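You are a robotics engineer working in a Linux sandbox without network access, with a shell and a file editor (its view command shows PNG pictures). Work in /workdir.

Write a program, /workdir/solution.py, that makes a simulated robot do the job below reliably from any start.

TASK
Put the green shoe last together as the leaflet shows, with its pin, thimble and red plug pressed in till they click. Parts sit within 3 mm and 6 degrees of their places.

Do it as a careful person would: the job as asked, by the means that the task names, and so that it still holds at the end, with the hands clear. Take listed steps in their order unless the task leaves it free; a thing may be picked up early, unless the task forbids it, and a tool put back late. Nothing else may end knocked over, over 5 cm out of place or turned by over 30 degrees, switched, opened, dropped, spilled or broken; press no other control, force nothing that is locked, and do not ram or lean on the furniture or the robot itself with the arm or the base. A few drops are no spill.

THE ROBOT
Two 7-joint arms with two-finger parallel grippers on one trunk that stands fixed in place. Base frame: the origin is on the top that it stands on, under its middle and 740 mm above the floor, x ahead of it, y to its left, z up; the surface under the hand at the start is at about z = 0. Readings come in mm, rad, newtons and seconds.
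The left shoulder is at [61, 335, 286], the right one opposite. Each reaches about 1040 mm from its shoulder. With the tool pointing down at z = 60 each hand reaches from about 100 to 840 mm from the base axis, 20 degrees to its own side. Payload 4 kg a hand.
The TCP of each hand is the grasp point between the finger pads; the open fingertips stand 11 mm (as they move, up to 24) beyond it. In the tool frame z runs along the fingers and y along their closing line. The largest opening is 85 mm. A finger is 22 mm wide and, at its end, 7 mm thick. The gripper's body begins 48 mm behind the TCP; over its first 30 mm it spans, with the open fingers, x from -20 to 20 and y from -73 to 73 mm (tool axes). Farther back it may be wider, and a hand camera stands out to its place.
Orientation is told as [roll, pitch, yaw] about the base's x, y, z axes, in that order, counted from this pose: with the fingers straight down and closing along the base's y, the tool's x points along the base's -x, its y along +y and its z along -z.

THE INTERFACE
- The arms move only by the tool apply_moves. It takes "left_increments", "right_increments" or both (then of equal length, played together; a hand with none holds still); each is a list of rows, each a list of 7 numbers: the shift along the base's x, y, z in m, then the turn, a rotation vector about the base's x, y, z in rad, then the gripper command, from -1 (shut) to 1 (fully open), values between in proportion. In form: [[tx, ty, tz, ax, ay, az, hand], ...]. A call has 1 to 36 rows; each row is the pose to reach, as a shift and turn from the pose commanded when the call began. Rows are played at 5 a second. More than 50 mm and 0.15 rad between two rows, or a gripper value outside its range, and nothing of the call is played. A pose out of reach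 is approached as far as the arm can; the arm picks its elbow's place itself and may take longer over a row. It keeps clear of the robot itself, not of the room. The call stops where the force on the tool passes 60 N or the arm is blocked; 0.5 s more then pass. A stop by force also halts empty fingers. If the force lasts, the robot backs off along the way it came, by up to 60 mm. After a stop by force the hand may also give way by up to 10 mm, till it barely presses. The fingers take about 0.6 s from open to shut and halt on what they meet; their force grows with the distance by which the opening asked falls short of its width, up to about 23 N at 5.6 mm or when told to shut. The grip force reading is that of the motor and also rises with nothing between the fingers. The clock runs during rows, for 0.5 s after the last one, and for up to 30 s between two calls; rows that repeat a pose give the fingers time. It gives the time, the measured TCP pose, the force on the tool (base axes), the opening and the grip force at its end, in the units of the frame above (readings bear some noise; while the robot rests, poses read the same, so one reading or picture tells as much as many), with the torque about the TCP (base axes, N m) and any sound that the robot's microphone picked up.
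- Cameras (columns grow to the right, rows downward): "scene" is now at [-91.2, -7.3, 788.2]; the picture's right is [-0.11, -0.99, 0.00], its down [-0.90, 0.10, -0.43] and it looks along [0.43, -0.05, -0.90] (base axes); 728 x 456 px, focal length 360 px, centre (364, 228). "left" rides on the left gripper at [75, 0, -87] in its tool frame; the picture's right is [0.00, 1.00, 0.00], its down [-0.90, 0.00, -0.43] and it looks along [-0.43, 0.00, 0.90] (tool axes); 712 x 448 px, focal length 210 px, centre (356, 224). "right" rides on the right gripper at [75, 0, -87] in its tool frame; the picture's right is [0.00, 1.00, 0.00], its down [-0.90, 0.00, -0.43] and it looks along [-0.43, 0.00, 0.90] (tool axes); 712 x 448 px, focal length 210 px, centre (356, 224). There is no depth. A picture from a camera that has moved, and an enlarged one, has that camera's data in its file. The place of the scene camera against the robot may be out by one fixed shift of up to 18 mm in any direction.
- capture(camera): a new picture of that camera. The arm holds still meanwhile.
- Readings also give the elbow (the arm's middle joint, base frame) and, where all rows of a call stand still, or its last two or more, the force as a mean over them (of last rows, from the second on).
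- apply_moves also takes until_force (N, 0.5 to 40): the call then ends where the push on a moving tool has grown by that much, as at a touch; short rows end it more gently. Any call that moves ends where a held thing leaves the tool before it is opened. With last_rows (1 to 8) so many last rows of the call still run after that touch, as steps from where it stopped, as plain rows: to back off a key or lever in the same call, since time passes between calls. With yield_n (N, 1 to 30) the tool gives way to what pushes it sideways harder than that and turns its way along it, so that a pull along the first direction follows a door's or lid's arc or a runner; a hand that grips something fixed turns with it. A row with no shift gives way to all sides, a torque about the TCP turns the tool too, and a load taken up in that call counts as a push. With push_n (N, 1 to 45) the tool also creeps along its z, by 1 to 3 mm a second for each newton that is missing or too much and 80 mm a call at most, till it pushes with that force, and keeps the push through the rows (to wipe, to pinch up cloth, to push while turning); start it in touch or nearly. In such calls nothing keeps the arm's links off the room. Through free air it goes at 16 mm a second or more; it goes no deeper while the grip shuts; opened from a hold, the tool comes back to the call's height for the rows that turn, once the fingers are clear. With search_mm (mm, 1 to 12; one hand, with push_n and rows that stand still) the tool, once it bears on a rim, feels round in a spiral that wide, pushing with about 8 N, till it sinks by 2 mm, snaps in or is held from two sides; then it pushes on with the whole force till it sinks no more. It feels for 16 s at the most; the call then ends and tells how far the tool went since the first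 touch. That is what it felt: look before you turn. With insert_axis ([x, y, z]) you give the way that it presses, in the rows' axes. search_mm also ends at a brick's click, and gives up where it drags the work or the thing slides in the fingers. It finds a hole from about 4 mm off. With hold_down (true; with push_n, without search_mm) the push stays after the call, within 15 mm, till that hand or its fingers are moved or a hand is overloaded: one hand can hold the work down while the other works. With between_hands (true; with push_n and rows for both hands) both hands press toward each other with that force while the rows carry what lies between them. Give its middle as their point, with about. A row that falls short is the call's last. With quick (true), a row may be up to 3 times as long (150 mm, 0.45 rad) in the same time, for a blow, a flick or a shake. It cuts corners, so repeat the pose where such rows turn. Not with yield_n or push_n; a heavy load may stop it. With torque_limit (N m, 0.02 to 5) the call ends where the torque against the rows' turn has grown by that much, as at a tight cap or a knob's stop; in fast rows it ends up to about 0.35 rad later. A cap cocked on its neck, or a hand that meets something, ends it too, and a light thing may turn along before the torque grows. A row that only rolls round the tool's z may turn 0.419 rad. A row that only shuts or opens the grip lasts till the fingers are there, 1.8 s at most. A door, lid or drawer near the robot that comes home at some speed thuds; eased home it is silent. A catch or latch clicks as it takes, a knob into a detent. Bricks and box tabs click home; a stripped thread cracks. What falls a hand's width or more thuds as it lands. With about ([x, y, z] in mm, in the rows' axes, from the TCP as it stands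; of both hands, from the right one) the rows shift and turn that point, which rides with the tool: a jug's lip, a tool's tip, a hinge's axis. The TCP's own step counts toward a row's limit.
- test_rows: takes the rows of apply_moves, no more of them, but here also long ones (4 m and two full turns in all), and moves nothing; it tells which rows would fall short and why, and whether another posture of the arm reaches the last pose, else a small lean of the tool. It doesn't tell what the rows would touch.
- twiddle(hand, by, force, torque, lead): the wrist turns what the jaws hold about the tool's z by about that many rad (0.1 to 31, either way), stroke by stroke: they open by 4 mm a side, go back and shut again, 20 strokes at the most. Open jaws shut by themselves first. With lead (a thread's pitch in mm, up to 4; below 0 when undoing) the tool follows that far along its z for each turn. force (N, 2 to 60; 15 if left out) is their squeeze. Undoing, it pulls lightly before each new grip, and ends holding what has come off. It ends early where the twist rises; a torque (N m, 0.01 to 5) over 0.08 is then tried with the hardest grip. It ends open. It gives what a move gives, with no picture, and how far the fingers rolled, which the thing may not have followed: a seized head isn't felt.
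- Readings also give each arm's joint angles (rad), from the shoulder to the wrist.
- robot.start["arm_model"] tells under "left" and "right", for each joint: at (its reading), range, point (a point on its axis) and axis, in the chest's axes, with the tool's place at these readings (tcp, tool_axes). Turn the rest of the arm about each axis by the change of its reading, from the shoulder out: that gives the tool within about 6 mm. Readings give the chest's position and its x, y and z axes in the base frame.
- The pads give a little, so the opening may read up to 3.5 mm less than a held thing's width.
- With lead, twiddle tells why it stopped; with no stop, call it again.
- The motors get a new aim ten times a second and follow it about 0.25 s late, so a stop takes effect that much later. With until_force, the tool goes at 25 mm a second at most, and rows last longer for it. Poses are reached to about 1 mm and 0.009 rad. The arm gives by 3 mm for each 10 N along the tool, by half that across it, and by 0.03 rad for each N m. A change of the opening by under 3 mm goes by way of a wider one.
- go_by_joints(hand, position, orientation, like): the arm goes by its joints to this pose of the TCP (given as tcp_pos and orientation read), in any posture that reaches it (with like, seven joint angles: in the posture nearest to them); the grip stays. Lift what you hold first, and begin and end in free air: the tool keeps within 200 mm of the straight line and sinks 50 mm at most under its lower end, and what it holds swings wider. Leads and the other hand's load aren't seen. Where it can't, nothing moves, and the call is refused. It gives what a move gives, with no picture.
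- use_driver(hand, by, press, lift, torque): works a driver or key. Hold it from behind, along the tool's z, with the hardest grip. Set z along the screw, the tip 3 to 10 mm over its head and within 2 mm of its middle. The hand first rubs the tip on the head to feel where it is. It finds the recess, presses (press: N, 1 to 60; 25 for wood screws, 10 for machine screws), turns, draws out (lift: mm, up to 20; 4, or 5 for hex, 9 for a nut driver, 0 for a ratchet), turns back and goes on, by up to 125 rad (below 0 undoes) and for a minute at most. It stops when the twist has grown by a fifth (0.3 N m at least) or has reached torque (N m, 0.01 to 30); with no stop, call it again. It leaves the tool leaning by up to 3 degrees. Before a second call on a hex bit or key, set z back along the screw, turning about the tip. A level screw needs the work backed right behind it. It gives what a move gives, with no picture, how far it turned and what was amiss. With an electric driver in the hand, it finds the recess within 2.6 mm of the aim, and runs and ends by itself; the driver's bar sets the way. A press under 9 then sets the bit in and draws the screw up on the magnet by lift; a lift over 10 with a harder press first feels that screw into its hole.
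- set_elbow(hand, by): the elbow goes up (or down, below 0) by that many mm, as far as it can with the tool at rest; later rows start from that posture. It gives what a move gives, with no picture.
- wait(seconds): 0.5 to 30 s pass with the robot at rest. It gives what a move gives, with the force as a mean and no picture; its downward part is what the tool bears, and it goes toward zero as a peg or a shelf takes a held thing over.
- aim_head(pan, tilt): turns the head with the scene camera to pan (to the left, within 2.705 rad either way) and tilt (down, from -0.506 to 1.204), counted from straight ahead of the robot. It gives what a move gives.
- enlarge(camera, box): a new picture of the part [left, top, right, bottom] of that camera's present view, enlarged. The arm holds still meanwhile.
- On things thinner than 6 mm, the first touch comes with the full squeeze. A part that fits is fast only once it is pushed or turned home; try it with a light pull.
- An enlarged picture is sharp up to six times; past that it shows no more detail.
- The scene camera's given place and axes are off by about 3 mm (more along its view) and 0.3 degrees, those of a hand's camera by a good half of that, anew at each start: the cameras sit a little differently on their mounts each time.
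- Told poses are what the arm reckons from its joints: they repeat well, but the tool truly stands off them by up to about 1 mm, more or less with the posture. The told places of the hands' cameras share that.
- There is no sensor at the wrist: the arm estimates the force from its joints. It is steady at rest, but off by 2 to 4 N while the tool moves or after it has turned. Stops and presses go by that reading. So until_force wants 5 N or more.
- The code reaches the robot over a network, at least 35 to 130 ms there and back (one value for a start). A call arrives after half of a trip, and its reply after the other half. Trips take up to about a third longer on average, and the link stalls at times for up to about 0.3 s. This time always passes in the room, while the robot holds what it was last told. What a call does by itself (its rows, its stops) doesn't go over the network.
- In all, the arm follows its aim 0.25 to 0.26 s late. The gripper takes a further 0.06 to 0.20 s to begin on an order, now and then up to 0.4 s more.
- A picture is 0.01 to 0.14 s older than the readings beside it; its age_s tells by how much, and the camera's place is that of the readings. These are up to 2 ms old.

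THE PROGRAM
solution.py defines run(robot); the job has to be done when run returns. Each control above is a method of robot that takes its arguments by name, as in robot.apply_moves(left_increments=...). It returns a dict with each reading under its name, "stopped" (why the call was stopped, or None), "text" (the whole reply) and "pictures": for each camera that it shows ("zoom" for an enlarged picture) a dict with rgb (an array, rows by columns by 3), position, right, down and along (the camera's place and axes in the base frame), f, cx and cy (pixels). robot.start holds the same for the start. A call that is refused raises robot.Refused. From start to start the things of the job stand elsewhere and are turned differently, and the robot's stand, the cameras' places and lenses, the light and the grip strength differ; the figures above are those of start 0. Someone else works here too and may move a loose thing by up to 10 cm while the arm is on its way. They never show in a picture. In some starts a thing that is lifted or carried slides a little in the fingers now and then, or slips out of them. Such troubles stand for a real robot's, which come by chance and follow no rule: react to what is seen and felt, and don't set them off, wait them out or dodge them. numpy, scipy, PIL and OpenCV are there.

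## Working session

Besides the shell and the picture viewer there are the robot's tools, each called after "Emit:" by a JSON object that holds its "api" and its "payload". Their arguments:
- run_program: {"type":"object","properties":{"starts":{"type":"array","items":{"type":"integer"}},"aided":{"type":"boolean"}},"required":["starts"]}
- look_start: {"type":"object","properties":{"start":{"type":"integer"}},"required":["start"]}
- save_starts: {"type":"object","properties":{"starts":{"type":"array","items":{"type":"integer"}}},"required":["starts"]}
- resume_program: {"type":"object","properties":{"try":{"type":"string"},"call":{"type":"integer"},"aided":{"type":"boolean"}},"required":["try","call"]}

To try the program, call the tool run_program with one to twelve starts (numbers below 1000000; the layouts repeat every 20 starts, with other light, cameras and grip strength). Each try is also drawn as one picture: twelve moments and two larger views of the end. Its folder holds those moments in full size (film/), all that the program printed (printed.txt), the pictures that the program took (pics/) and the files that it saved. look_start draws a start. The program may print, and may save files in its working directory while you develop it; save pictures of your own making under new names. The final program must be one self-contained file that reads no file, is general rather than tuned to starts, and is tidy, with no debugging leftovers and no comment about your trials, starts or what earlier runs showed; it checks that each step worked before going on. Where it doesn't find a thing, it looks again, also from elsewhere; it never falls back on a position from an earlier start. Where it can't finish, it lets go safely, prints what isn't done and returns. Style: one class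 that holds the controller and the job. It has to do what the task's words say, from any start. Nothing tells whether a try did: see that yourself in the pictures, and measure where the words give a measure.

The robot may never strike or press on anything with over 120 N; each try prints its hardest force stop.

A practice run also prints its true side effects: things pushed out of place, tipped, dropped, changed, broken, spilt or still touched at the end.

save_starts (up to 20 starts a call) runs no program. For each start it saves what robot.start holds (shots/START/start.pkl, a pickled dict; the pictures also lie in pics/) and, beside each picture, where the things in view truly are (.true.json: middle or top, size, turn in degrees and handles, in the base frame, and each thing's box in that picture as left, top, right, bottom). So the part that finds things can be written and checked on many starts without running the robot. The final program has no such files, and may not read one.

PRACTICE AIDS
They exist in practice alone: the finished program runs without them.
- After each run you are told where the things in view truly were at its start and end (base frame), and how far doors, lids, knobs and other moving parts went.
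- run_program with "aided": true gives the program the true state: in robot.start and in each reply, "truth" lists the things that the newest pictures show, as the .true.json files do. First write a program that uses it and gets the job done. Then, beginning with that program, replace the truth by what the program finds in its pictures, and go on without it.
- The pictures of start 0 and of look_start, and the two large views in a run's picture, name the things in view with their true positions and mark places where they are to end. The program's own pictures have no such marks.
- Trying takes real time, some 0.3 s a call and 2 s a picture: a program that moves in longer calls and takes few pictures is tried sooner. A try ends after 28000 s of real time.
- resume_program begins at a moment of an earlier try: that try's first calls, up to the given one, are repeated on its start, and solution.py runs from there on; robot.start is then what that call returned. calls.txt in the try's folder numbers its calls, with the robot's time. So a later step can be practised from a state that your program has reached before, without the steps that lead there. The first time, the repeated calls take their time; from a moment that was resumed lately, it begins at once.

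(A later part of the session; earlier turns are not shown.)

```bash
cd /workdir/src && cat arm.py && sed -n 1,330p job.py
```

```text
# ---------------------------------------------------------------- the robot

SHOULDERS = {"left": np.array([61.0, 335.0, 286.0]), "right": np.array([61.0, -335.0, 286.0])}
SIDES = {"left": 1, "right": -1}
UPPER_ARM, FOREARM, WRIST, WIDEST = 421.0, 314.0, 310.0, 85.0
DOWN = np.diag([-1.0, 1.0, -1.0])
ROBOT = make_shape([turned([(50, 0), (50, 40)]), box((-120, -30, 80), (75, 30, 100)),
                    [circle(0, 0, 22, 40), circle(-5, 0, 22, 100), circle(-110, 0, 22, 650)],
                    turned([(30, 650), (90, 700), (90, 830)], (-110, 0)),
                    *(turned([(52, 0), (52, 330)], shoulder[:2]) for shoulder in SHOULDERS.values())], spacing=6)


def tool_pose(position, yaw, pitch=0.0):
    return frame(position, rot([0, 0, yaw]) @ rot([0, pitch, 0]) @ DOWN)


PARKS = {"left": tool_pose((330, 430, 330), np.pi), "right": tool_pose((330, -400, 330), np.pi)}
LOOKOUTS = [*PARKS.items()] + [(hand, tool_pose((x, side * y, 330), side * yaw))
                               for x, y, yaw in ((330, 250, np.pi / 2), (300, 110, np.pi), (380, 460, -2.2))
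                               for hand, side in SIDES.items()]


def fingertip(opening):
    """How far the fingertips stand beyond the TCP."""
    return np.sqrt(57.1 ** 2 - (opening / 2 - 4.9) ** 2) - 32


def pad_shape(opening):
    """The light faces that the two fingers turn to the hand's camera."""
    t, w = fingertip(opening), opening / 2
    return make_shape([box((10.99, y, t - 36.95), (11, y + 5, t - 3)) for y in (w + 1.85, -w - 6.85)])


def finger_shape(opening):
    """All of the gripper that its own camera sees."""
    t, w = fingertip(opening), opening / 2
    levels = [(12, w, w + 13, t + 0.5), (12, w, w + 14, t - 36), (16, w, w + 33, t - 37), (20, 5, 73, -80)]
    return make_shape([[[(-x, s * a, z), (x, s * a, z), (x, s * b, z), (-x, s * b, z)] for x, a, b, z in levels]
                       for s in (-1, 1)] + [box((-17, -35, -80), (17, 35, -49))])


def hand_balls(opening):
    """The hand as balls (x, y, z, radius) in the tool's frame."""
    t, w = fingertip(opening), opening / 2
    half = [(x, w + 3.5, t - z, 3.5) for x in (-7.5, 0, 7.5) for z in (3.5, 10, 18, 26, 34)]
    half += [(x, w + 3.5, t - 1.5, 0.5) for x in (-10.5, 10.5)]
    half += [(x, w + 7, t - z, 6) for x in (-5, 5) for z in (12, 22, 32)]
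    half += [(x, w + 17 + k * (31 - 0.7 * w), t - 50 - 42 * k, 15) for x in (-5, 5) for k in (0, 0.5, 1)]
    half += [(x, w + 8 + k * (5 - w), t - 44 + k * (-18 - t), 6) for x in (-13, 13) for k in (0, 0.5)]
    half += [(x, y, -58, 10) for x in (-10, 10) for y in (8, 28)] + [(0, 20, -82, 25), (35, 26, -153, 24), (58, 26, -153, 24)]
    whole = [(0, 0, -z, 40) for z in (115, 150, 185, 220, 255)] + [(0, 0, -WRIST, 55), (58, 0, -153, 24)]
    whole += [(81, 0, -102, 22), (52, 0, -108, 16), (-36, 0, -104, 23)]
    return np.vstack([half, np.array(half) * (1, -1, 1, 1), whole])


SIGHT = np.array([(75 * k, 0, 20 - 107 * k, 7) for k in np.arange(0.2, 0.8, 0.08)])


def posture(hand, poses):
    """For a stack of tool poses, with the elbow up: the slack to the arm's limits, the last joint's twist, the elbow."""
    along, across = poses[:, :3, 2], poses[:, :3, 1]
    wrist = poses[:, :3, 3] - WRIST * along
    arm = wrist - SHOULDERS[hand]
    reach, out = length(arm), unit(arm)
    bend = np.arccos(np.clip((FOREARM ** 2 + reach ** 2 - UPPER_ARM ** 2) / (2 * FOREARM * reach), -1, 1))[:, None]
    forearm = out * np.cos(bend) - unit(UP - out * out[:, 2:]) * np.sin(bend)
    hinge = np.cross(along, forearm)
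    twist = np.arctan2(np.sum(np.cross(across, hinge) * along, 1), np.sum(hinge * across, 1))
    flex = np.arccos(np.clip(np.sum(forearm * along, 1), -1, 1))
    own_side = 230 + np.minimum(SIDES[hand] * wrist[:, 1], SIDES[hand] * poses[:, 1, 3])
    slack = np.min([reach - 249, 720 - reach, length(arm[:, :2]) - 170, 300 * (flex - 0.3), 300 * (1.95 - flex), own_side], 0)
    return slack, twist, wrist - FOREARM * forearm


def tree(points):
    return cKDTree(points, leafsize=48, balanced_tree=False, compact_nodes=False)


def as_balls(points):
    return np.pad(points, ((0, 0), (0, 1)))


def gap(obstacles, poses, balls, enough=40):
    """For a stack of poses: how near the balls come to the points in the tree."""
    distances = obstacles.query(carry(poses, balls[:, :3]), distance_upper_bound=enough + balls[:, 3].max())[0]
    return np.minimum((distances - balls[:, 3]).min(1), enough)


def forearm_gap(obstacles, hand, poses):
    wrist, elbow = poses[:, :3, 3] - WRIST * poses[:, :3, 2], posture(hand, poses)[2]
    centres = wrist[:, None] + np.linspace(0.2, 0.8, 4)[:, None] * (elbow - wrist)[:, None]
    return obstacles.query(centres, distance_upper_bound=100)[0].min(1) - 58


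def lowest(poses, balls):
    return (carry(poses, balls[:, :3])[..., 2] - balls[:, 3]).min(1)


def raised(poses, height):
    out = np.array(poses)
    out[..., 2, 3] += height
    return out


def drawn_back(tools, height):
    """Tool poses moved up in the plane of their finger pads."""
    out, across = np.array(tools), tools[..., :3, 1]
    out[..., :3, 3] += height * unit(UP - across * across[..., 2:])
    return out


def between(start, end, step, yaw=None):
    """Evenly spaced tool poses after start and up to end; yaw is the turn about the vertical on the way."""
    first, last = (yaw_of(pose[:3, :3] @ DOWN) for pose in (start, end))
    yaw = wrap(last - first) if yaw is None else yaw
    a, b = (rotvec(pose[:3, :3] @ DOWN @ rot([0, 0, -y])) for pose, y in ((start, first), (end, last)))
    count = int(max(length(end[:3, 3] - start[:3, 3]) / step, (abs(yaw) + length(b - a)) / 0.12)) + 1
    k = np.arange(1, count + 1)[:, None] / count
    out = start + k[..., None] * (end - start)
    out[:, :3, :3] = rot(a + k * (b - a)) @ rot((first + k * yaw) * UP) @ DOWN
    return out


def effort(hand, tools, opening, room):
    """How awkward it is to come down to each of these tool poses; infinite where it cannot be done."""
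    cost = np.full(len(tools), np.inf)
    slack, twist, _ = posture(hand, tools)
    slack = np.minimum(slack, posture(hand, raised(tools, 100))[0])
    good = slack > 0
    if good.any():
        balls, tools, slack, twist = hand_balls(opening), tools[good], slack[good], abs(twist[good])
        free = np.min([gap(room, drawn_back(tools, height), balls) for height in (0, 20, 45, 75, 105)], 0)
        free = np.minimum(free, forearm_gap(room, hand, tools))
        cost[good] = (np.maximum(0, 40 - slack) / 30 + 0.15 * twist + 2 * np.maximum(0, twist - 2.5)
                      + length(tools[:, :2, 3] - SHOULDERS[hand][:2]) / 500
                      + 1.5 * np.arccos(np.minimum(-tools[:, 2, 2], 1)) + 3 * abs(tools[:, 2, 1])
                      + 4 * (gap(room, tools, SIGHT, 1) < 0) + np.where(free > 3, 8 * np.exp(-np.maximum(free, 0) / 8), np.inf))
    return cost


def opening_for(width):
    return min(WIDEST, width + (30 if width > 40 else 18))


def presses(name):
    """The tool's poses, in the last's frame, in which the shut fingertips touch a part that is home."""
    yaws = (np.pi / 2, -np.pi / 2) if name == PIN else turns(12)
    return np.array([tool_pose(PRESS_POINTS[name] + (fingertip(0) - 1) * UP, yaw) for yaw in yaws])


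# Where a part can be pinched without being squeezed out. Each row: the point between the pads; the turn that brings the
# closing line there from the part's y; the width; how far that point lies from a leaning pad's middle line, and behind
# the fingertips; the range of leans in degrees; the price.
ACROSS, ALONG, ENDWISE = (0, 0, 0), (0, 0, np.pi / 2), (np.pi / 2, 0, 0)
PINCHES = {
    FORE: [((48, 6.7, 12), ACROSS, 75.5, 3, 7, (0, 45), 0)],
    HEEL: [((-63, 4.6, 22), (0, 0, -0.04), 59, 0, 6, (0, 0), 0), ((-63, 4.6, 22), (0, 0, -0.04), 59, 0, 2, (15, 180), 0),
           ((-70.5, 5, 47), ALONG, 77, 5, 6, (0, 90), 2), ((-62, 4.5, 39), ENDWISE, 78, 0, 6, (0, 180), 3)],
    INSTEP: [((-19, -0.4, 40), ACROSS, 48.5, 9, 2, (0, 45), 0), ((-12, -0.3, 40), ACROSS, 49, 9, 2, (45, 75), 1),
             ((-8, 0.7, 38), ACROSS, 51.5, 0, 6, (90, 180), 1), ((6, 3, 39.5), ALONG, 76, 7, 2, (0, 0), 2),
             ((6, 3, 39.5), ALONG, 76, 3, 5, (30, 180), 2)],
    PIN: [((0, 0, 29), ACROSS, 13, 8, 3, (0, 45), 0), ((0, 0, 24), ACROSS, 13, -3.5, 0, (45, 45), 1),
          ((0, 0, 27), ACROSS, 13, 0, 4, (90, 90), 1), ((0, 0, 12), ACROSS, 6, 6, 0, (135, 135), 1),
          ((0, 0, 31), ACROSS, 13, 0, 0, (180, 180), 1), ((0, 0, 17), ENDWISE, 34, 5, 1.5, (0, 30), 3)],
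    THIMBLE: [((0, 0, 28.5), ACROSS, 18, 8, 3, (0, 45), 0), ((0, 0, 31), ACROSS, 18, -5.8, 5.5, (45, 45), 1),
              ((0, 0, 24), ACROSS, 18, 0, 5, (90, 90), 1), ((0, 0, 20), ACROSS, 14, 2.5, 0, (135, 135), 1),
              ((0, 0, 20), ACROSS, 14, 0, 0, (180, 180), 1), ((0, 0, 16), ENDWISE, 32, 5, 4, (0, 30), 3)],
    PLUG: [((0, 0, 9), ACROSS, 14, 8, 3, (0, 45), 0), ((0, 0, 5), ACROSS, 14, -2.5, 0, (45, 45), 1),
           ((0, 0, 6.5), ACROSS, 14, 0, 5, (90, 90), 1), ((0, 0, 6.5), ENDWISE, 13, 5, 4, (0, 30), 3)],
}


@cache
def holds(name):
    """The ways to hold a part, each with the part's pose in the tool's frame."""
    ways, body = [], tree(SHAPES[name].cloud)
    for point, turn, width, edge, depth, (least, most), price in PINCHES[name]:
        leans = [lean for lean in range(-165, 181, 15) if least <= abs(lean) <= most]
        for yaw, lean in product((0, np.pi) if name in BLOCKS else (0,), np.radians(leans)):
            tool = frame(point, rot(turn)) @ tool_pose((0, 0, 0), yaw, lean)
            tool = tool @ frame((edge * np.sign(lean), 0, depth - fingertip(width)))
            if gap(body, tool[None], hand_balls(opening_for(width)))[0] > 1.2:
                ways.append(SimpleNamespace(name=name, held=inverse(tool), width=width, price=price))
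    return ways


def rough_holds(cloud):
    """Pinches on a cloud of points that are only good to drag it: their tool poses, widths and prices."""
    cloud = cloud[::len(cloud) // 1500 + 1]
    low, high = cloud.min(0), cloud.max(0)
    reach, ways = length((high - low)[:2]) / 2 + 6, []
    for yaw, lean, offset, level in product(turns(24), np.radians((0, 15, -15, 30, -30)), np.linspace(-1, 1, 15),
                                            {low[2] + 2, max(low[2] + 2, high[2] - 55)}):
        tip = (*(low + high)[:2] / 2, level + 11 * abs(np.sin(lean))) + offset * reach * rot(yaw * UP)[:, 0]
        tool = tool_pose(tip, yaw, lean)
        x, y, z = carry(inverse(tool), cloud).T
        outer, inner = y[(abs(x) < 13) & (z < 1)], y[(abs(x) < 7.5) & (z < -3)]
        if len(inner) > 12 and np.ptp(outer) < 74:
            width = np.ptp(outer)
            tool = tool @ frame((0, outer.min() + width / 2, -fingertip(width)))
            ways.append((tool, 4 * np.ceil(width / 4), (width - np.ptp(inner)) / 1.5 + 2 * abs(offset)))
    return (np.array(column) for column in zip(*ways))


# ---------------------------------------------------------------- the job

# The shifts, along and across the line of sight, with which a part is offered to its place one after the other.
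ASIDES = [(0, 0), (0, 0), (0.9, 0), (-0.9, 0), (0, 0.8), (0, -0.8), (1.7, 0), (-1.7, 0),
          (1, 1), (-1, -1), (1, -1), (-1, 1)]
# The shifts from which a fit is tried anew when a small part's edges are not all found.
NUDGES = np.vstack([np.zeros(3), circle(0, 0, 2, 0, 6), circle(0, 0, 4, 0, 10)])
GOOD_STAND = 9.0


class LastAssembler:
    """Moves the robot, keeps track of the things on the table and does the job.

    A step that goes wrong raises RuntimeError; the hands are then cleared and the step is tried anew.
    """

    def __init__(self, robot):
        self.robot, self.now = robot, robot.start
        self.lenses = dict(robot.start["pictures"])
        self.mounts = {hand: inverse(self.tool(hand)) @ camera_pose(self.lenses[hand]) for hand in SIDES}
        self.camera_errors = {camera: np.zeros(3) for camera in self.lenses}
        self.greys = dict.fromkeys(self.lenses, 0.0)
        self.aims = {hand: self.tool(hand) for hand in SIDES}
        self.openings = dict.fromkeys(SIDES, WIDEST)
        self.poses = {}
        self.load = None
        self.let_go_at = {}
        self.done = []
        self.clicked = False
        self.setbacks = 0
        self.dice = np.random.default_rng(0)

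    # ------------------------------------------------------------ moving

    def call(self, control, **arguments):
        try:
            reply = getattr(self.robot, control)(**arguments)
        except self.robot.Refused as refusal:
            raise RuntimeError(f"{control} was refused: {refusal}") from refusal
        if "left_tcp_pos" in reply:
            self.now = reply
        self.clicked |= any("heard" in line and ("snap" in line or "click" in line) for line in reply["text"].splitlines())
        return reply

    def tool(self, hand):
        turn = Rotation.from_euler("xyz", self.now[hand + "_orientation"]).as_matrix()
        return frame(self.now[hand + "_tcp_pos"], turn @ DOWN)

    def width(self, hand):
        return self.now[hand + "_gripper_width"]

    def balls(self, hand):
        """The hand and its load as balls in the tool's frame."""
        balls = hand_balls(self.width(hand))
        if self.load and self.load.hand == hand:
            cloud = SHAPES[self.load.name].cloud
            balls = np.vstack([balls, as_balls(carry(self.load.held, cloud[::len(cloud) // 150]))])
        return balls

    def play(self, hand, poses, touching=False, **options):
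        """Send the tool through up to 36 poses; tell whether they were all played."""
        aim, grip = self.aims[hand], 2 * self.openings[hand] / WIDEST - 1
        rows = [np.r_[(pose[:3, 3] - aim[:3, 3]) / 1000, rotvec(pose @ inverse(aim)), grip].tolist() for pose in poses]
        reply = self.call("apply_moves", **{hand + "_increments": rows}, **options)
        aim, tool = poses[-1], self.tool(hand)
        played = not reply["stopped"] and "out of reach" not in reply["text"]
        if not played:
            aim = tool
        elif not touching:
            aim = frame(aim[:3, 3] + 0.3 * (tool[:3, 3] - aim[:3, 3]), rot(0.3 * rotvec(tool @ inverse(aim))) @ aim[:3, :3])
        self.aims[hand] = aim
        return played

    def move(self, hand, pose, step=15.0, **options):
        """Go straight to a pose close by; tell whether the way was free."""
        way = [*between(self.aims[hand], pose, step), pose]
        free = all(self.play(hand, way[k:k + 36], **options) for k in range(0, len(way), 36))
        self.check_load()
        return free

    def go(self, hand, pose, step=15.0, **options):
        if not self.move(hand, pose, step, **options):
            raise RuntimeError(f"the {hand} hand did not get through")

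    def grip(self, hand, opening, touching=False):
        self.openings[hand] = min(opening, WIDEST)
        self.play(hand, [self.aims[hand]] * 4, touching)

    def unload(self):
        """Note where the load leaves the hand; give its pose."""
        load, self.load = self.load, None
        self.let_go_at[load.name] = self.tool(load.hand) @ load.held
        return self.let_go_at[load.name]

    def check_load(self):
        load = self.load
        if load and ("left the tool" in (self.now.get("stopped") or "") or self.width(load.hand) < load.width / 4):
            self.unload()
            raise RuntimeError(f"the {load.name} is not between the fingers")

    def travel(self, hand, goal):
        """Go to a pose on a way that keeps the arm and its load off everything."""
        legs = self.route(hand, goal)
        if not legs:
            raise RuntimeError(f"there is no free way for the {hand} hand")
        for leg in legs:
            for piece in np.array_split(leg, len(leg) // 16 + 1):
                played = self.play(hand, [*piece, piece[-1]])
                self.check_load()
                if not played:
                    raise RuntimeError(f"the {hand} hand was stopped on its way")
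                if length(self.now[hand + "_elbow"] - posture(hand, piece[-1:])[2][0]) > 60:
                    self.call("set_elbow", hand=hand, by=300)

    def route(self, hand, goal):
        """The legs, as tool poses, of the lowest free way to a pose; none if there is no such way."""
        start, room, balls = self.aims[hand], self.room(), self.balls(hand)

        def clearance(poses):
            return np.min([gap(room, poses, balls), lowest(poses, balls), forearm_gap(room, hand, poses)], 0)

        ends = np.array([start, goal])
        margin, least = min(20, clearance(ends).min() - 1.5), min(10, posture(hand, ends)[0].min() - 5)
        joint = -SIDES[hand] * self.now[hand + "_joint angles"][6]
        yaw = wrap(yaw_of(goal[:3, :3] @ DOWN) - yaw_of(start[:3, :3] @ DOWN))
        outward = unit(((start + goal)[:3, 3] / 2 - SHOULDERS[hand]) * (1, 1, 0))
        best = None
        for height, bulge in sorted(product((0, 25, 50, 80, 120, 170, 230, 300), (0, 60, -60, 130, -130, 220)),
                                    key=lambda way: way[0] + abs(way[1]) / 2):
            first, last = (raised(pose, max(0, ends[:, 2, 3].min() + height - pose[2, 3])) for pose in ends)
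            ways = []
            for turn in (yaw, yaw - np.copysign(2 * np.pi, yaw)):
                across = between(first, last, 30 if bulge == 0 else 18, turn)
                across[:, :3, 3] += bulge * np.sin(np.pi * np.arange(1, len(across) + 1) / len(across))[:, None] * outward
                twist = np.unwrap(np.r_[joint, posture(hand, across)[1]])
                ways.append((abs(twist[-1]) + 3 * max(0, abs(twist).max() - 3.2) + 0.02 * abs(turn), turn, across))
            across = min(ways, key=lambda way: way[:2])[2]
            legs = [between(start, first, 20)] * int(first[2, 3] > start[2, 3]) + [across]
            legs += [between(last, goal, 20)] * int(last[2, 3] > goal[2, 3])
            poses = np.vstack([start[None], *legs])
            if posture(hand, poses)[0].min() < least or length(np.diff(poses[:, :3, 3], axis=0)).max() > 45:
                continue
            room_left = clearance(np.vstack([poses, (poses[1:] + poses[:-1]) / 2])).min()
            if room_left >= margin:
                return legs
            if best is None or room_left > best[0]:
                best = room_left, legs
        return best[1] if best and best[0] >= min(margin, 6) else []

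    def rise(self, hand, level):
        """Go straight up till the lowest point of the hand and its load is at that level."""
        short = level - lowest(self.aims[hand][None], self.balls(hand))[0]
        if short > 1:
            self.move(hand, raised(self.aims[hand], short))

    def park(self, *hands):
        for hand in hands:
            if length(self.tool(hand)[:3, 3] - PARKS[hand][:3, 3]) > 10:
                self.rise(hand, 105 if self.poses else 300)
                self.openings[hand] = WIDEST
                self.travel(hand, PARKS[hand])

    def make_way_for(self, hand):
        self.park(*(other for other in SIDES if other != hand))

    # ------------------------------------------------------------ looking

    def enlarge(self, camera, corner, share):
        size = np.array(self.lenses[camera]["rgb"].shape[1::-1])
        bounds = [int(v) for v in (*corner, *(corner + share * size))]
        return self.call("enlarge", camera=camera, box=bounds)["pictures"]["zoom"]

    def view(self, camera, picture):
        error = self.camera_errors[camera]
        return make_view(picture, self.tool(camera)[:3, :3] @ error if camera in SIDES else error, self.greys[camera])

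    def zoom(self, camera, points, margin=8.0):
        """An enlarged view of these points."""
        whole = self.view(camera, self.lenses[camera])
        if camera in SIDES:
            whole.pose = self.tool(camera) @ shifted(self.mounts[camera], self.camera_errors[camera])
            whole.eye = whole.pose[:3, 3]
        pixels = np.clip(project(whole, points), 0, whole.size)
        share = np.clip(((np.ptp(pixels, axis=0) + 2 * margin / grain(whole, points.mean(0))) / whole.size).max(), 1 / 6, 1)
        corner = np.clip((pixels.min(0) + pixels.max(0) - share * whole.size) / 2, 0, (1 - share) * whole.size)
        return self.view(camera, self.enlarge(camera, corner, share))

    def overview(self, camera):
        """All that a camera sees, joined from four enlarged quarters."""
        height, width = self.lenses[camera]["rgb"].shape[:2]
        rows = [[self.enlarge(camera, np.array([x, y]), 0.5) for x in (0, width / 2)] for y in (0, height / 2)]
        rgb = np.vstack([np.hstack([quarter["rgb"] for quarter in row]) for row in rows])
        return self.view(camera, {**rows[0][0], "rgb": rgb})

    def level_under(self, name, points):
        """The height at which a thing would rest over each of the points: on the table, the holder or the last."""
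        bases = [self.cloud(base) for base in (HOLDER, FORE) if base in self.poses and name not in (FORE, *FIXTURES)]
        return top_over(np.vstack(bases), points) if bases else np.zeros(points.shape[:-1])

    def neighbours(self, name):
        return [(self.shape(other), pose) for other, pose in self.poses.items()
                if other != name and other in (*BLOCKS, HOLDER)]

    def screens(self, camera, name):
        """What may hide a thing from a camera."""
        screens = [(finger_shape(self.width(camera)), self.tool(camera))] if camera in SIDES else []
        if self.load and self.load.name != name:
            screens.append((SHAPES[self.load.name], self.tool(self.load.hand) @ self.load.held))
        return screens + self.neighbours(name)

    def match(self, camera, view, name, pose, reach, pivot=None, screens=()):
        """Fit a resting thing to a view: its pose, and how well it agrees in edges and colour."""
        shape, upright = self.shape(name), abs(pose[2, 2]) > 0.9999
        pivot = shape.middle if pivot is None else pivot
        tilt = 1e-4 if upright else 0.15 if name in BLOCKS else 0.05
        spread = (reach, reach, shape.radius / (25 if upright else 8), tilt, tilt, reach / shape.radius)
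        pose, share = fit(shape, view, pose, spread, reach, [*self.screens(camera, name), *screens], pivot=pivot)
        if upright or carry(pose, shape.corners)[:, 2].min() < 12:
            level = self.level_under(name, carry(pose, shape.middle)) if upright else 0
            pose = resting(shape, pose, level, carry(pose, pivot) - view.eye)
        shown, whole = (len(contour(shape, pose, view.eye, 3, others)[0]) for others in (self.neighbours(name), ()))
        return pose, share * min(1, shown / (0.7 * whole + 1e-9)) * has_tint(view, shape, pose, TINTS[name])

    def examine(self, camera, name, pose, reach, focus=None, screens=()):
        """Match a thing in a new enlarged picture, most of all at the focus, a point of its own."""
        shape = self.shape(name)
        points = shape.corners if focus is None else shape.cloud[length(shape.cloud - focus) < 35]
        view = self.zoom(camera, carry(pose, points), reach + 6)
        fits = [self.match(camera, view, name, pose, reach, focus, screens)]
        for shift in NUDGES:
            if name in FITTINGS and best_of(fits)[1] < 0.85:
                fits.append(self.match(camera, view, name, shifted(pose, shift), 2, focus, screens))
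        self.trace("measure", camera, name, view, pose, *best_of(fits))
        return best_of(fits)

    def guesses(self, camera, view, name, disorder=0, around=None, span=130):
        """The likeliest poses of a thing in a view, anywhere on the table or around a point, and their agreement."""
        shape = self.shape(name)
        slack, ways = slack_for(shape), rests(name, shape, disorder)
        if not ways:
            return []
        low, high = ((-150, -680), (780, 680)) if around is None else (around[:2] - span, around[:2] + span)
        spots = np.stack(np.meshgrid(*map(np.arange, low, high, (slack, slack)), 0.0), -1).reshape(-1, 3)
        spots = spots[(length(spots) > 55) & (length(spots) < (900 if name in FIXTURES else 780))]
        spots[:, 2] = self.level_under(name, spots)
        for other in [(ROBOT, frame()), *((self.shape(other), pose) for other, pose in self.poses.items() if other != name)]:
            spots = spots[~hidden(*other, view, spots + carry(ways[0], shape.middle))]
        poses = scan(shape, TINTS[name], view, ways, spots, slack)[:5 + 5 * disorder] if len(spots) else []
        return sorted((self.match(camera, view, name, pose, 2 * slack) for pose in poses), key=lambda one: -one[1])

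    def find(self, camera, view, name, around=None):
        """Search a view for a thing and make sure of it in an enlarged picture.

        It is looked for upright, then fallen over, then caught askew near where it left the hand.
        """
        searches = [(around, 0.8), (around, 0.76)]
        if name in self.let_go_at:
            searches.append((carry(self.let_go_at[name], SHAPES[name].middle), 0.0))
        found = [(self.poses.get(name), {THIMBLE: 0.74, BIN: 0.45}.get(name, 0.6))]
        for disorder, (centre, enough) in enumerate(searches):
            for pose, share in self.guesses(camera, view, name, disorder, centre)[:3]:
                if share > 0.5 and best_of(found)[1] < 0.82:
                    pose, share = self.examine(camera, name, pose, 3)
                    found.append((pose, share - 0.04 * disorder))
            if best_of(found)[1] > enough:
                break
        if best_of(found)[0] is not None:
            self.poses[name] = best_of(found)[0]

    def loose_things(self):
        return [name for name in (LEAFLET, BIN, *BLOCKS, HOLDER, *FITTINGS) if name == FORE or name not in self.done]

    def survey(self, needed=()):
        """Check where all things are; look from elsewhere for those needed that the scene camera does not show."""
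        self.park(*SIDES)
        view = self.overview("scene")
        for name in self.loose_things():
            pose, share = self.match("scene", view, name, self.poses[name], 6) if name in self.poses else (None, 0)
            if share < {THIMBLE: 0.8, BIN: 0.4}.get(name, 0.6) or distance(self.shape(name), pose, self.poses[name]) > 7:
                self.find("scene", view, name)
        for hand, lookout in LOOKOUTS:
            missing = [name for name in needed if name not in self.poses]
            if missing:
                self.travel(hand, lookout)
                view = self.overview(hand)
                for name in missing:
                    self.find(hand, view, name)
                self.park(hand)

    def calibrate_hand_camera(self, hand):
        """Correct the camera's told place by where it sees its own finger pads."""
        self.grip(hand, 50)
        pads, tool = pad_shape(self.width(hand)), self.tool(hand)
        view = self.zoom(hand, carry(tool, pads.corners))
        seen, share = best_of(fit(pads, view, tool, (4, 4, 4, 1e-4, 1e-4, 1e-4), 2.5, start=tool @ frame((x, y, x)))
                              for x, y in product((-2.5, 0, 2.5), (-3, -1, 1, 3)))
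        self.trace("calibrate", hand, share, *-(inverse(tool) @ seen)[:3, 3])
        if share > 0.7:
            self.camera_errors[hand] -= (inverse(tool) @ seen)[:3, 3]
        self.grip(hand, WIDEST)

    def calibrate_scene_camera(self):
        """Correct the camera's told place, and all that it has seen, by where the hands' cameras see the parts."""
        eye = camera_pose(self.lenses["scene"])[:3, 3]
        middles = {name: carry(pose, SHAPES[name].middle) for name, pose in self.poses.items()}
        matrix, pull = np.eye(3) / 100, np.zeros(3)
        for hand in SIDES:
            view = self.overview(hand)
            for name in middles.keys() & {*BLOCKS, HOLDER, PIN, PLUG}:
                for pose, share in self.guesses(hand, view, name, around=middles[name], span=35)[:1]:
                    sight = unit(middles[name] - eye)
                    across = (np.eye(3) - np.outer(sight, sight)) * (share > 0.7)
                    matrix += across
                    pull += across @ (carry(pose, SHAPES[name].middle) - eye)
                    self.trace("pair", hand, name, share, *(carry(pose, SHAPES[name].middle) - middles[name])[:2])
        error = self.camera_errors["scene"] = np.linalg.solve(matrix, pull)
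        for name, middle in middles.items():
            self.poses[name] = shifted(self.poses[name], error - (middle - eye) * error[2] / (middle - eye)[2])

    def measure(self, hand, name, reach=4.0, focus=None, screens=()):
        """Refine the pose of a resting thing by a hand's camera; tell whether it is there."""
        found, share = self.examine(hand, name, self.poses[name], reach, focus, screens)
        if share > 0.6:
            self.poses[name] = found
        return share > 0.6

    def confirm(self, hand, name, reach=4.0, screens=()):
        """Measure a thing; if it is not there, look around for it and break off the step."""
```

```bash
cd /workdir/src && sed -n 331,800p job.py
```

```text
        if not self.measure(hand, name, reach, screens=screens):
            middle = carry(self.poses.pop(name), SHAPES[name].middle)
            if not self.load:
                self.find(hand, self.overview(hand), name, middle)
            raise RuntimeError(f"the {name} is not where it was seen")

    def measure_load(self, standing=False):
        """See how the part lies in the fingers; tell how far it has slid, or infinity if it cannot be made out.

        One picture does not tell depth well: a part that still stands keeps its height, a lifted one its place
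        across the fingers.
        """
        load, hand = self.load, self.load.hand
        shape, tool = SHAPES[load.name], self.tool(hand)
        pose, prior = tool @ load.held, tool @ load.first
        view, screens = self.zoom(hand, carry(pose, shape.corners)), self.screens(hand, load.name)
        self.check_load()
        pivot = carry(inverse(load.first), (0, 0, fingertip(load.width) - 5))
        spread = (2, 2, 0.15, 0.05, 0.05, 0.1) if standing else (0.15, 0.15, 3, 0.1, 0.1, 0.1)
        found, share = fit(shape, view, prior, spread, 4, screens, pose, pivot)
        if share < 0.8 and not standing:
            starts = [carry_about(pose, pivot, tool[:3, 1] * angle, (0, 0, drop))
                      for angle, drop in product((0, 0.2, -0.2, 0.45, -0.45), (0, -5, -11, 5))]
            slid, better = best_of(fit(shape, view, start, (2, 2, 3, 0.15, 0.15, 0.15), 5, screens) for start in starts)
            if better > share + 0.08:
                found, share, standing = slid, better, True
        self.trace("load", hand, load.name, view, pose, found, share)
        if share < 0.6:
            return np.inf
        load.held = inverse(tool) @ found
        load.first = load.held if standing else load.first
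        return distance(shape, found, pose)

    def inspect(self, hand, name):
        """How high a part stands above its place in the last; None if it is not there."""
        shape, (point, entry) = SEATED[name], PLACES[name]
        screens = [(shape, self.poses[FORE] @ frame(point + UP * height)) for height in (0, entry / 2)]
        self.confirm(hand, FORE, 10, screens)
        if name in FITTINGS:
            self.measure(hand, FORE, 2, MOUTHS[name], screens)
        seat = self.poses[FORE] @ frame(point)
        view = self.zoom(hand, np.vstack([carry(raised(seat, height), shape.corners) for height in (0, entry)]))
        spread, screens = (0.3, 0.3, 3, 0.02, 0.02, 0.02), self.screens(hand, name)
        pose, share = best_of(fit(shape, view, raised(seat, z), spread, 3, screens) for z in np.arange(0, entry, 3))
        self.trace("inspect", hand, name, view, seat, pose, share)
        height = pose[2, 3] - seat[2, 3]
        in_line = length((pose - seat)[:2, 3]) < 2.5 and -3 < height < entry + 3
        return height if share > 0.6 and in_line and has_tint(view, shape, pose, TINTS[name]) else None

    def trace(self, *a):
        pass

    # ------------------------------------------------------------ planning

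    def shape(self, name):
        return STAGES[(HEEL in self.done) + (INSTEP in self.done)] if name == FORE else SHAPES[name]

    def cloud(self, name):
        points = self.shape(name).cloud
        if name == FORE:
            points = np.vstack([points, *(SHAPES[n].cloud + PLACES[n][0] for n in FITTINGS if n in self.done)])
        return carry(self.poses[name], points)

    def room(self, *without):
        """All that the hands have to keep off, as a tree of points."""
        clouds = [ROBOT.cloud] + [self.cloud(name) for name in self.poses if name not in without]
        if LEAFLET in self.poses:
            clouds.append(carry(self.poses[LEAFLET], BEHIND_LEAFLET.cloud))
        if BIN in self.poses:
            clouds.append(WALLS.cloud + self.poses[BIN][:3, 3])
        return tree(np.vstack(clouds))

    def goals(self, name, poses, prices=0.0, in_last=False):
        """Poses in which to take or leave a part, with their prices and with what stands in the way."""
        return SimpleNamespace(poses=np.array(poses), prices=np.zeros(len(poses)) + prices,
                               room=self.room(name, FORE if in_last else name),
                               last=tree(self.cloud(FORE)) if in_last else None)

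    def costs(self, hand, hold, goals):
        """What each of the goals costs with the part held thus; infinite where it cannot be done."""
        tools, balls = goals.poses @ inverse(hold.held), hand_balls(hold.width + 8)
        good = (tools[:, 2, 2] < -0.45) & (abs(tools[:, 2, 1]) < 0.5)
        good[good] = lowest(tools[good], balls) > 0.4
        costs = goals.prices.copy()
        if goals.last:
            good[good] = gap(goals.last, tools[good], balls, 3) > 1.2
            costs += 2 * np.maximum(0, -tools[:, 2, 0])
            if hold.name in BLOCKS:
                good &= tools[:, :3, 0] @ self.poses[FORE][:3, 0] > 0.5
        if good.any():
            costs[good] += effort(hand, tools[good], opening_for(hold.width), goals.room)
        return np.where(good, costs, np.inf)

    def whim(self, count=None):
        """A random surcharge that grows with each setback, so that a plan that fails is not tried for ever."""
        return 0.7 * max(0, self.setbacks - 1) * self.dice.random(count)

    def plan_grasp(self, name, goals):
        """The best hand and hold to take a part to one of the goals, and the part's pose, spun to suit; or None."""
        spins = [frame(turn=spin) for spin in turns(24 if name in FITTINGS else 1)]
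        here, choices = self.goals(name, self.poses[name] @ spins), []
        for hand, hold in product(SIDES, holds(name)):
            costs = self.costs(hand, hold, here) + hold.price + self.whim(len(spins))
            choices.append((costs.min(), hand, hold, here.poses[costs.argmin()]))
        least, best = np.inf, None
        for cost, hand, hold, pose in sorted(choices, key=lambda choice: choice[0]):
            if cost < least:
                cost += self.costs(hand, hold, goals).min()
                if cost < least:
                    least, best = cost, (hand, hold, pose)
        return best

    def plan_drag(self, name, stuck):
        """The hand, tool pose, width and shift with which to drag a part so that the stuck one gets room; or None."""
        cloud, room = self.cloud(name), self.room(name)
        tools, widths, prices = rough_holds(cloud)
        own, costs = tree(cloud), np.full((len(SIDES), len(tools)), np.inf)
        for width in np.unique(widths):
            group = widths == width
            group[group] = gap(own, tools[group], hand_balls(width + 10), 3) > 1
            if group.any():
                costs[:, group] = [effort(hand, tools[group], width + 10, room) + prices[group] for hand in SIDES]
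        body, shifts, steps = as_balls(cloud[::len(cloud) // 300 + 1]), circle(0, 0, 50, 0), np.linspace(0, 1, 6)
        gains = gap(room if name == stuck else tree(self.cloud(stuck)), np.array([frame(shift) for shift in shifts]), body, 60)
        costs += 2 * self.whim(len(tools))
        for side, k in zip(*np.unravel_index(np.argsort(costs, None)[:min(40, np.isfinite(costs).sum())], costs.shape)):
            for shift in shifts[np.argsort(-gains)[:min(8, np.sum(gains > 25))]]:
                hand, way = list(SIDES)[side], np.array([frame(step * shift) for step in steps])
                free = gap(room, way, body, 5)
                if free.min() > free[0] - 0.5 and np.isfinite(effort(hand, way @ tools[k], widths[k] + 10, room)).all():
                    return hand, tools[k], widths[k], shift
        return None

    def places(self, name):
        """The poses in which the fingers may leave a part in the last."""
        point, entry = PLACES[name]
        ways = [(0, 0)]
        if name in FITTINGS:
            heights = {PIN: range(1, 12, 2), THIMBLE: range(1, 22, 2), PLUG: range(1, 8)}[name]
            ways = list(product(heights, turns(24)))
        poses = [self.poses[FORE] @ frame(point + UP * z, yaw) for z, yaw in ways]
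        return self.goals(name, poses, [z / entry for z, _ in ways], in_last=True)

    def spots(self, name):
        """Poses on free parts of the table, priced by the moves that it takes to get a part from there to its place."""
        room, points = self.room(name), np.array(list(product(range(140, 480, 30), range(-270, 271, 30), [0.0])))
        free = np.minimum(room.query(points + 20 * UP)[0] - SHAPES[name].radius, 70)
        tools = np.array([tool_pose(point + 40 * UP, np.pi) for point in points])
        efforts = np.minimum([effort(hand, tools, WIDEST, room) for hand in SIDES], 8)
        prices = np.where(free > 10, (70 - free) / 15, 30) + efforts.mean(0) + efforts.min(0)
        chosen = []
        for k in np.argsort(prices):
            if len(chosen) < 5 and all(length(points[k] - points[other]) > 55 for other in chosen):
                chosen.append(k)
        ways = [(frame(points[k], yaw) @ pose, prices[k] - prices.min() + price, frame(points[k], yaw) @ settled)
                for k, yaw, (pose, price, settled) in product(chosen, turns(12), leavings(name))]
        poses, prices, settled = (np.array(column) for column in zip(*ways))
        goals = self.goals(name, poses, prices)
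        if name != FORE and FORE in self.poses:
            pairs, places = list(product(SIDES, holds(name))), self.places(name)
            moves = np.array([self.costs(hand, hold, goals) + hold.price for hand, hold in pairs])
            placing = in_hand = np.array([self.costs(hand, hold, places).min() for hand, hold in pairs])
            settles = cKDTree(poses.reshape(-1, 16)).query(settled.reshape(-1, 16))[1]
            for _ in range(4):
                onward = (moves + in_hand[:, None]).min(0)[settles] + 10
                in_hand = np.minimum(placing, (moves + onward).min(1))
            goals.prices += np.minimum(onward, 200)
        return goals

    def stands(self, poses):
        """The best of these poses for the forepart, priced by how awkward each makes the rest of the job."""
        moved = length(poses[:, :2, 3] - self.poses[FORE][:2, 3])
        free = np.minimum(np.where(moved > 0, gap(self.room(FORE), poses, as_balls(SHAPES[FORE].few), 60), 60),
                          gap(self.room(FORE, HEEL), poses, as_balls(SHAPES[HEEL].few), 60))
        costs = np.where(free > 12, (60 - free) / 15, 30) + moved / 600
        for count, name in zip((800, 300, 150, 100), (HEEL, INSTEP, PIN, THIMBLE)):
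            order = np.argsort(costs)[:count]
            poses, costs = poses[order], costs[order]
            if name in BLOCKS:
                tools = [max((inverse(hold.held) for hold in holds(name)), key=lambda tool: tool[0, 0] - tool[2, 2])]
            else:
                tools = presses(name)[::3 if name == THIMBLE else 1]
            room, opening = self.room(*BLOCKS[:2 if name == HEEL else 3]), opening_for(holds(name)[0].width)
            efforts = [np.min([effort(hand, poses @ tool, opening, room) for tool in tools], 0) for hand in SIDES]
            costs = costs + np.minimum(np.min(efforts, 0), 20) + np.minimum(efforts, 6).mean(0) / 2
        return self.goals(FORE, poses, costs)

    def station(self, name):
        """The hand and the tool's pose with which to press a part home."""
        tools, room = self.poses[FORE] @ presses(name), self.room(FORE)
        choices = []
        for hand in SIDES:
            costs = effort(hand, tools, 30, room) + length(self.tool(hand)[:3, 3] - tools[0, :3, 3]) / 100
            costs += [0.3 * length(rotvec(tool @ inverse(self.tool(hand)))) for tool in tools]
            choices.append((costs.min(), hand, presses(name)[costs.argmin()]))
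        cost, hand, press = min(choices, key=lambda choice: choice[0])
        if not np.isfinite(cost):
            raise RuntimeError(f"neither hand can get over the place of the {name}")
        return hand, press

    # ------------------------------------------------------------ handling the parts

    def pinch(self, name, hand, grasp, width, opening):
        """Bring the fingers round a part where it lies and shut them; grasp is the tool's pose in the part's frame."""
        self.make_way_for(hand)
        self.openings[hand] = opening

        def hover(level):
            tool = self.poses[name] @ grasp
            return drawn_back(tool, level - lowest(tool[None], hand_balls(width))[0] + 60 * max(0, -tool[2, 0]))

        top, balls = self.cloud(name)[:, 2].max(), hand_balls(opening)
        self.travel(hand, hover(max(105, top + 25)))
        self.confirm(hand, name, 10)
        way = np.array([drawn_back(self.poses[name] @ grasp, height) for height in (0, 20, 45, 75)])
        for other in [other for other in self.poses if other not in (name, LEAFLET, BIN)]:
            if gap(tree(self.cloud(other)), way, balls).min() < 12:
                self.measure(hand, other, 8)
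        if gap(self.room(name), way, balls).min() < 1.5:
            raise RuntimeError(f"there is no room for the fingers at the {name}")
        self.go(hand, hover(top + 15))
        self.confirm(hand, name)
        if lowest((self.poses[name] @ grasp)[None], hand_balls(width))[0] < -1:
            raise RuntimeError(f"the {name} does not lie as it seemed to")
        self.go(hand, hover(top + 4))
        self.go(hand, self.poses[name] @ grasp, 6, until_force=10)
        self.grip(hand, 0, touching=True)

    def drag(self, name, hand, tool, width, shift):
        """Pinch a part and slide it along the table."""
        self.pinch(name, hand, inverse(self.poses[name]) @ tool, width, width + 10)
        self.move(hand, shifted(self.aims[hand], shift), 4, touching=True, until_force=25)
        self.grip(hand, self.width(hand) + 14, touching=True)
        self.poses[name] = shifted(self.poses[name], shift)

    def pick_up(self, name, hand, hold, pose):
        """Take a part where it lies, see how it sits in the fingers and lift it."""
        self.poses[name], grasp = pose, inverse(hold.held)
        self.pinch(name, hand, grasp, hold.width, opening_for(hold.width))
        held = inverse(self.tool(hand)) @ self.poses.pop(name)
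        held[1, 3] -= (held @ grasp)[1, 3]
        self.load = SimpleNamespace(name=name, hand=hand, width=hold.width, held=held, first=held)
        if not -6.5 < self.width(hand) - hold.width < 3.5:
            self.release()
            raise RuntimeError(f"the {name} was not gripped well")
        self.measure_load(standing=True)
        self.go(hand, raised(self.aims[hand], 25), 6)

    def holding(self, pose):
        """The tool's pose that brings the load to this pose."""
        return pose @ inverse(self.load.held)

    def release(self):
        """Let go of the load and draw the fingers off it."""
        load, pose = self.load, self.unload()
        self.grip(load.hand, max(load.width, 13) + (22 if load.name in BLOCKS else 9), touching=True)
        short = carry(pose, SHAPES[load.name].corners)[:, 2].max() - lowest(self.aims[load.hand][None], self.balls(load.hand))[0]
        self.move(load.hand, drawn_back(self.aims[load.hand], max(0, short) + 15))

    def set_down(self, goals):
        """Leave the load on the table, in the cheapest of the goals to which there is a way."""
        name, hand = self.load.name, self.load.hand
        costs = self.costs(hand, self.load, goals) + self.whim(len(goals.poses))
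        choices = [goals.poses[k] for k in np.argsort(costs)[:25] if np.isfinite(costs[k])]
        pose = next((pose for pose in choices if self.route(hand, self.holding(raised(pose, 30)))), None)
        if pose is None:
            raise RuntimeError(f"there is no place in reach for the {name}")
        self.travel(hand, self.holding(raised(pose, 30)))
        self.measure_load()
        if self.move(hand, self.holding(raised(pose, 5)), 5, until_force=10):
            self.move(hand, self.holding(raised(pose, -0.7)), 2, touching=True, until_force=12)
        self.release()
        self.poses[name] = resting(SHAPES[name], pose)

    def insert(self, goal):
        """Bring the load over its place in the last and slide it in as far as the goal."""
        name, hand = self.load.name, self.load.hand
        point, entry = PLACES[name]
        goal = shifted(inverse(self.poses[FORE]) @ goal, (-0.7 * (name == HEEL), 0, 0))
        left = goal[2, 3] - point[2]

        def at(height, aside=(0, 0)):
            tool = self.holding(self.poses[FORE] @ raised(goal, height - left))
            return shifted(tool, rot(yaw_of(tool[:3, :3] @ DOWN) * UP) @ (*aside, 0))

        def look():
            slid = self.measure_load()
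            if not np.isfinite(slid):
                raise RuntimeError(f"the {name} cannot be made out in the fingers")
            return slid

        above = 50 if name in (*BLOCKS, PIN) else entry + 8
        lookout = at(above + 12, (20 * (name in FITTINGS), 0))
        self.travel(hand, raised(lookout, 70 * max(0, -lookout[2, 0])))
        look()
        self.confirm(hand, FORE, 8)
        self.measure(hand, FORE, 2, MOUTHS[name])
        if name == INSTEP:
            for height in (above, entry + 4):
                self.go(hand, shifted(at(height), 3 * self.poses[FORE][:3, 0]), 6, until_force=10)
        else:
            self.go(hand, at(above))
        for aside in ASIDES:
            self.go(hand, at(entry + 3, aside), 5)
            if look() > 0.3:
                self.go(hand, at(entry + 3, aside), 5)
            for height in (max(left, entry - 5), left - 1.5 * (name in BLOCKS)):
                free = self.move(hand, at(height, aside), 2.5, touching=True, until_force=18)
                slid = look()
                lag = (self.tool(hand) @ self.load.held)[2, 3] - point[2] - max(height, 0)
                self.trace("slide", hand, name, aside, free, slid, lag)
                if not free or lag > 2.5:
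                    break
            else:
                self.release()
                return
        raise RuntimeError(f"the {name} does not go in")

    def seat(self, name):
        """See whether a part is in its place and press it home if need be; tell whether it is there."""
        hand, press = self.station(name)
        self.make_way_for(hand)
        entry, home = PLACES[name][1], self.clicked
        for _ in range(3):
            self.openings[hand] = 60
            self.travel(hand, raised(self.poses[FORE] @ press @ frame((25, 0, 0)), entry + 25))
            height = self.inspect(hand, name)
            if height is None:
                return False
            if (home and height < 3) or (name in BLOCKS and height < 2):
                return True
            tool = self.poses[FORE] @ press
            self.openings[hand] = 0
            self.go(hand, raised(tool, height + 20), 4)
            self.go(hand, raised(tool, height + 3), 8)
            for depth in (5, 9, 13):
                self.move(hand, raised(tool, -depth), 1.5, touching=True)
                home = self.clicked if name in FITTINGS and depth < 13 else (self.tool(hand) - tool)[2, 3] < 1.5
                self.trace("press", hand, name, depth, self.tool(hand)[2, 3] - tool[2, 3])
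                if home:
                    break
            self.move(hand, raised(tool, entry + 25), 8)
        return False

    def make_room(self):
        """Move the forepart if the last cannot well be built where it lies."""
        here = self.stands(self.poses[FORE][None]).prices[0]
        if here > GOOD_STAND or self.poses[FORE][2, 2] < 0.999:
            grid = product(range(140, 480, 30), range(-150, 151, 30), turns(12))
            goals = self.stands(np.array([frame((x, y, 0), yaw) for x, y, yaw in grid]))
            self.trace("stand", "left", here, goals.prices.min())
            plan = self.plan_grasp(FORE, goals)
            if plan and (here > goals.prices.min() + 2 or self.poses[FORE][2, 2] < 0.999):
                self.pick_up(FORE, *plan)
                self.set_down(goals)
                self.survey([FORE])

    def work_free(self, name):
        """Drag a part that cannot be taken away from what hems it in, or else its nearest neighbour away from it."""
        own = tree(self.cloud(name))
        nearest = min(self.poses.keys() - {name, *FIXTURES}, key=lambda other: own.query(self.cloud(other))[0].min())
        self.setbacks += 1
        for mover in (name, nearest) if self.setbacks % 3 else (nearest, name):
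            plan = self.plan_drag(mover, name)
            if plan:
                return self.drag(mover, *plan)
        raise RuntimeError(f"neither hand can get at the {name}")

    def bring(self, name):
        """Take a part to its place in the last, or else to where it can be taken better."""
        self.survey([FORE, name])
        if name == HEEL and FORE in self.poses and name in self.poses:
            self.make_room()
        if FORE not in self.poses or name not in self.poses:
            raise RuntimeError(f"the {name if FORE in self.poses else FORE} cannot be found")
        plan = self.plan_grasp(name, self.places(name)) or self.plan_grasp(name, self.spots(name))
        if not plan:
            return self.work_free(name)
        self.pick_up(name, *plan)
        places = self.places(name)
        costs = self.costs(self.load.hand, self.load, places)
        if np.isfinite(costs.min()):
            self.clicked = False
            self.insert(places.poses[costs.argmin()])
        else:
            self.set_down(self.spots(name))

    def clear_hands(self):
        """Put down what is held and lift the hands off the work."""
        if self.load:
            name, hand = self.load.name, self.load.hand
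            self.rise(hand, 95 if gap(self.room(), self.aims[hand][None], self.balls(hand))[0] < 10 else 25)
            self.set_down(self.spots(name))
        for hand in SIDES:
            if self.openings[hand] == 0:
                self.grip(hand, self.width(hand) + 10, touching=True)
            self.rise(hand, 125)

    def may_be_seated(self, name):
        """Whether a part left the hand over its place and has not been seen elsewhere since."""
        if name in self.poses or name not in self.let_go_at:
            return False
        if FORE not in self.poses:
            self.survey([FORE])
        return FORE in self.poses and length(self.let_go_at[name][:2, 3] - carry(self.poses[FORE], PLACES[name][0])[:2]) < 110

    def install(self, name):
        """Get one part home, trying anew after mishaps; tell whether it is done."""
        self.clicked, self.setbacks = False, 0
        for _ in range(16):
            try:
                self.clear_hands()
                if self.may_be_seated(name) and self.seat(name):
                    self.done.append(name)
                    return True
                self.bring(name)
            except RuntimeError as trouble:
                self.setbacks += 1
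                print(f"Trying again: {trouble}.")
        return False

    def prepare(self):
        """Clear the view, get to know the cameras and find everything."""
        self.call("aim_head", pan=0.0, tilt=1.12)
        self.park(*SIDES)
        table = np.array(list(product(range(60, 300, 10), range(-250, 250, 10), [0])))
        for camera in self.lenses:
            self.lenses[camera] = self.call("capture", camera=camera)["pictures"][camera]
            view = make_view(self.lenses[camera])
            self.greys[camera] = np.median(view.tints[indices(view, project(view, table))], 0)
        for hand in SIDES:
            self.calibrate_hand_camera(hand)
        self.survey()
        self.calibrate_scene_camera()
        if len(self.poses) < len(self.loose_things()):
            self.survey(self.loose_things())

    def finish(self):
        """Leave nothing in the hands, and the hands clear of the work."""
        try:
            self.clear_hands()
        except RuntimeError:
            if self.load:
                hand = self.load.hand
                self.move(hand, raised(self.aims[hand], -lowest(self.aims[hand][None], self.balls(hand))[0]), 5, until_force=8)
                self.release()
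        self.park(*SIDES)

    def run(self):
        steps = [HEEL, INSTEP, *FITTINGS]
        try:
            self.prepare()
            all(self.install(name) for name in steps)
            self.finish()
        except RuntimeError as trouble:
            print(f"Stopped: {trouble}.")
        left = [name for name in steps if name not in self.done]
        print("Not in place: " + ", ".join(left) + "." if left else "The shoe last is put together.")


def run(robot):
    LastAssembler(robot).run()
```

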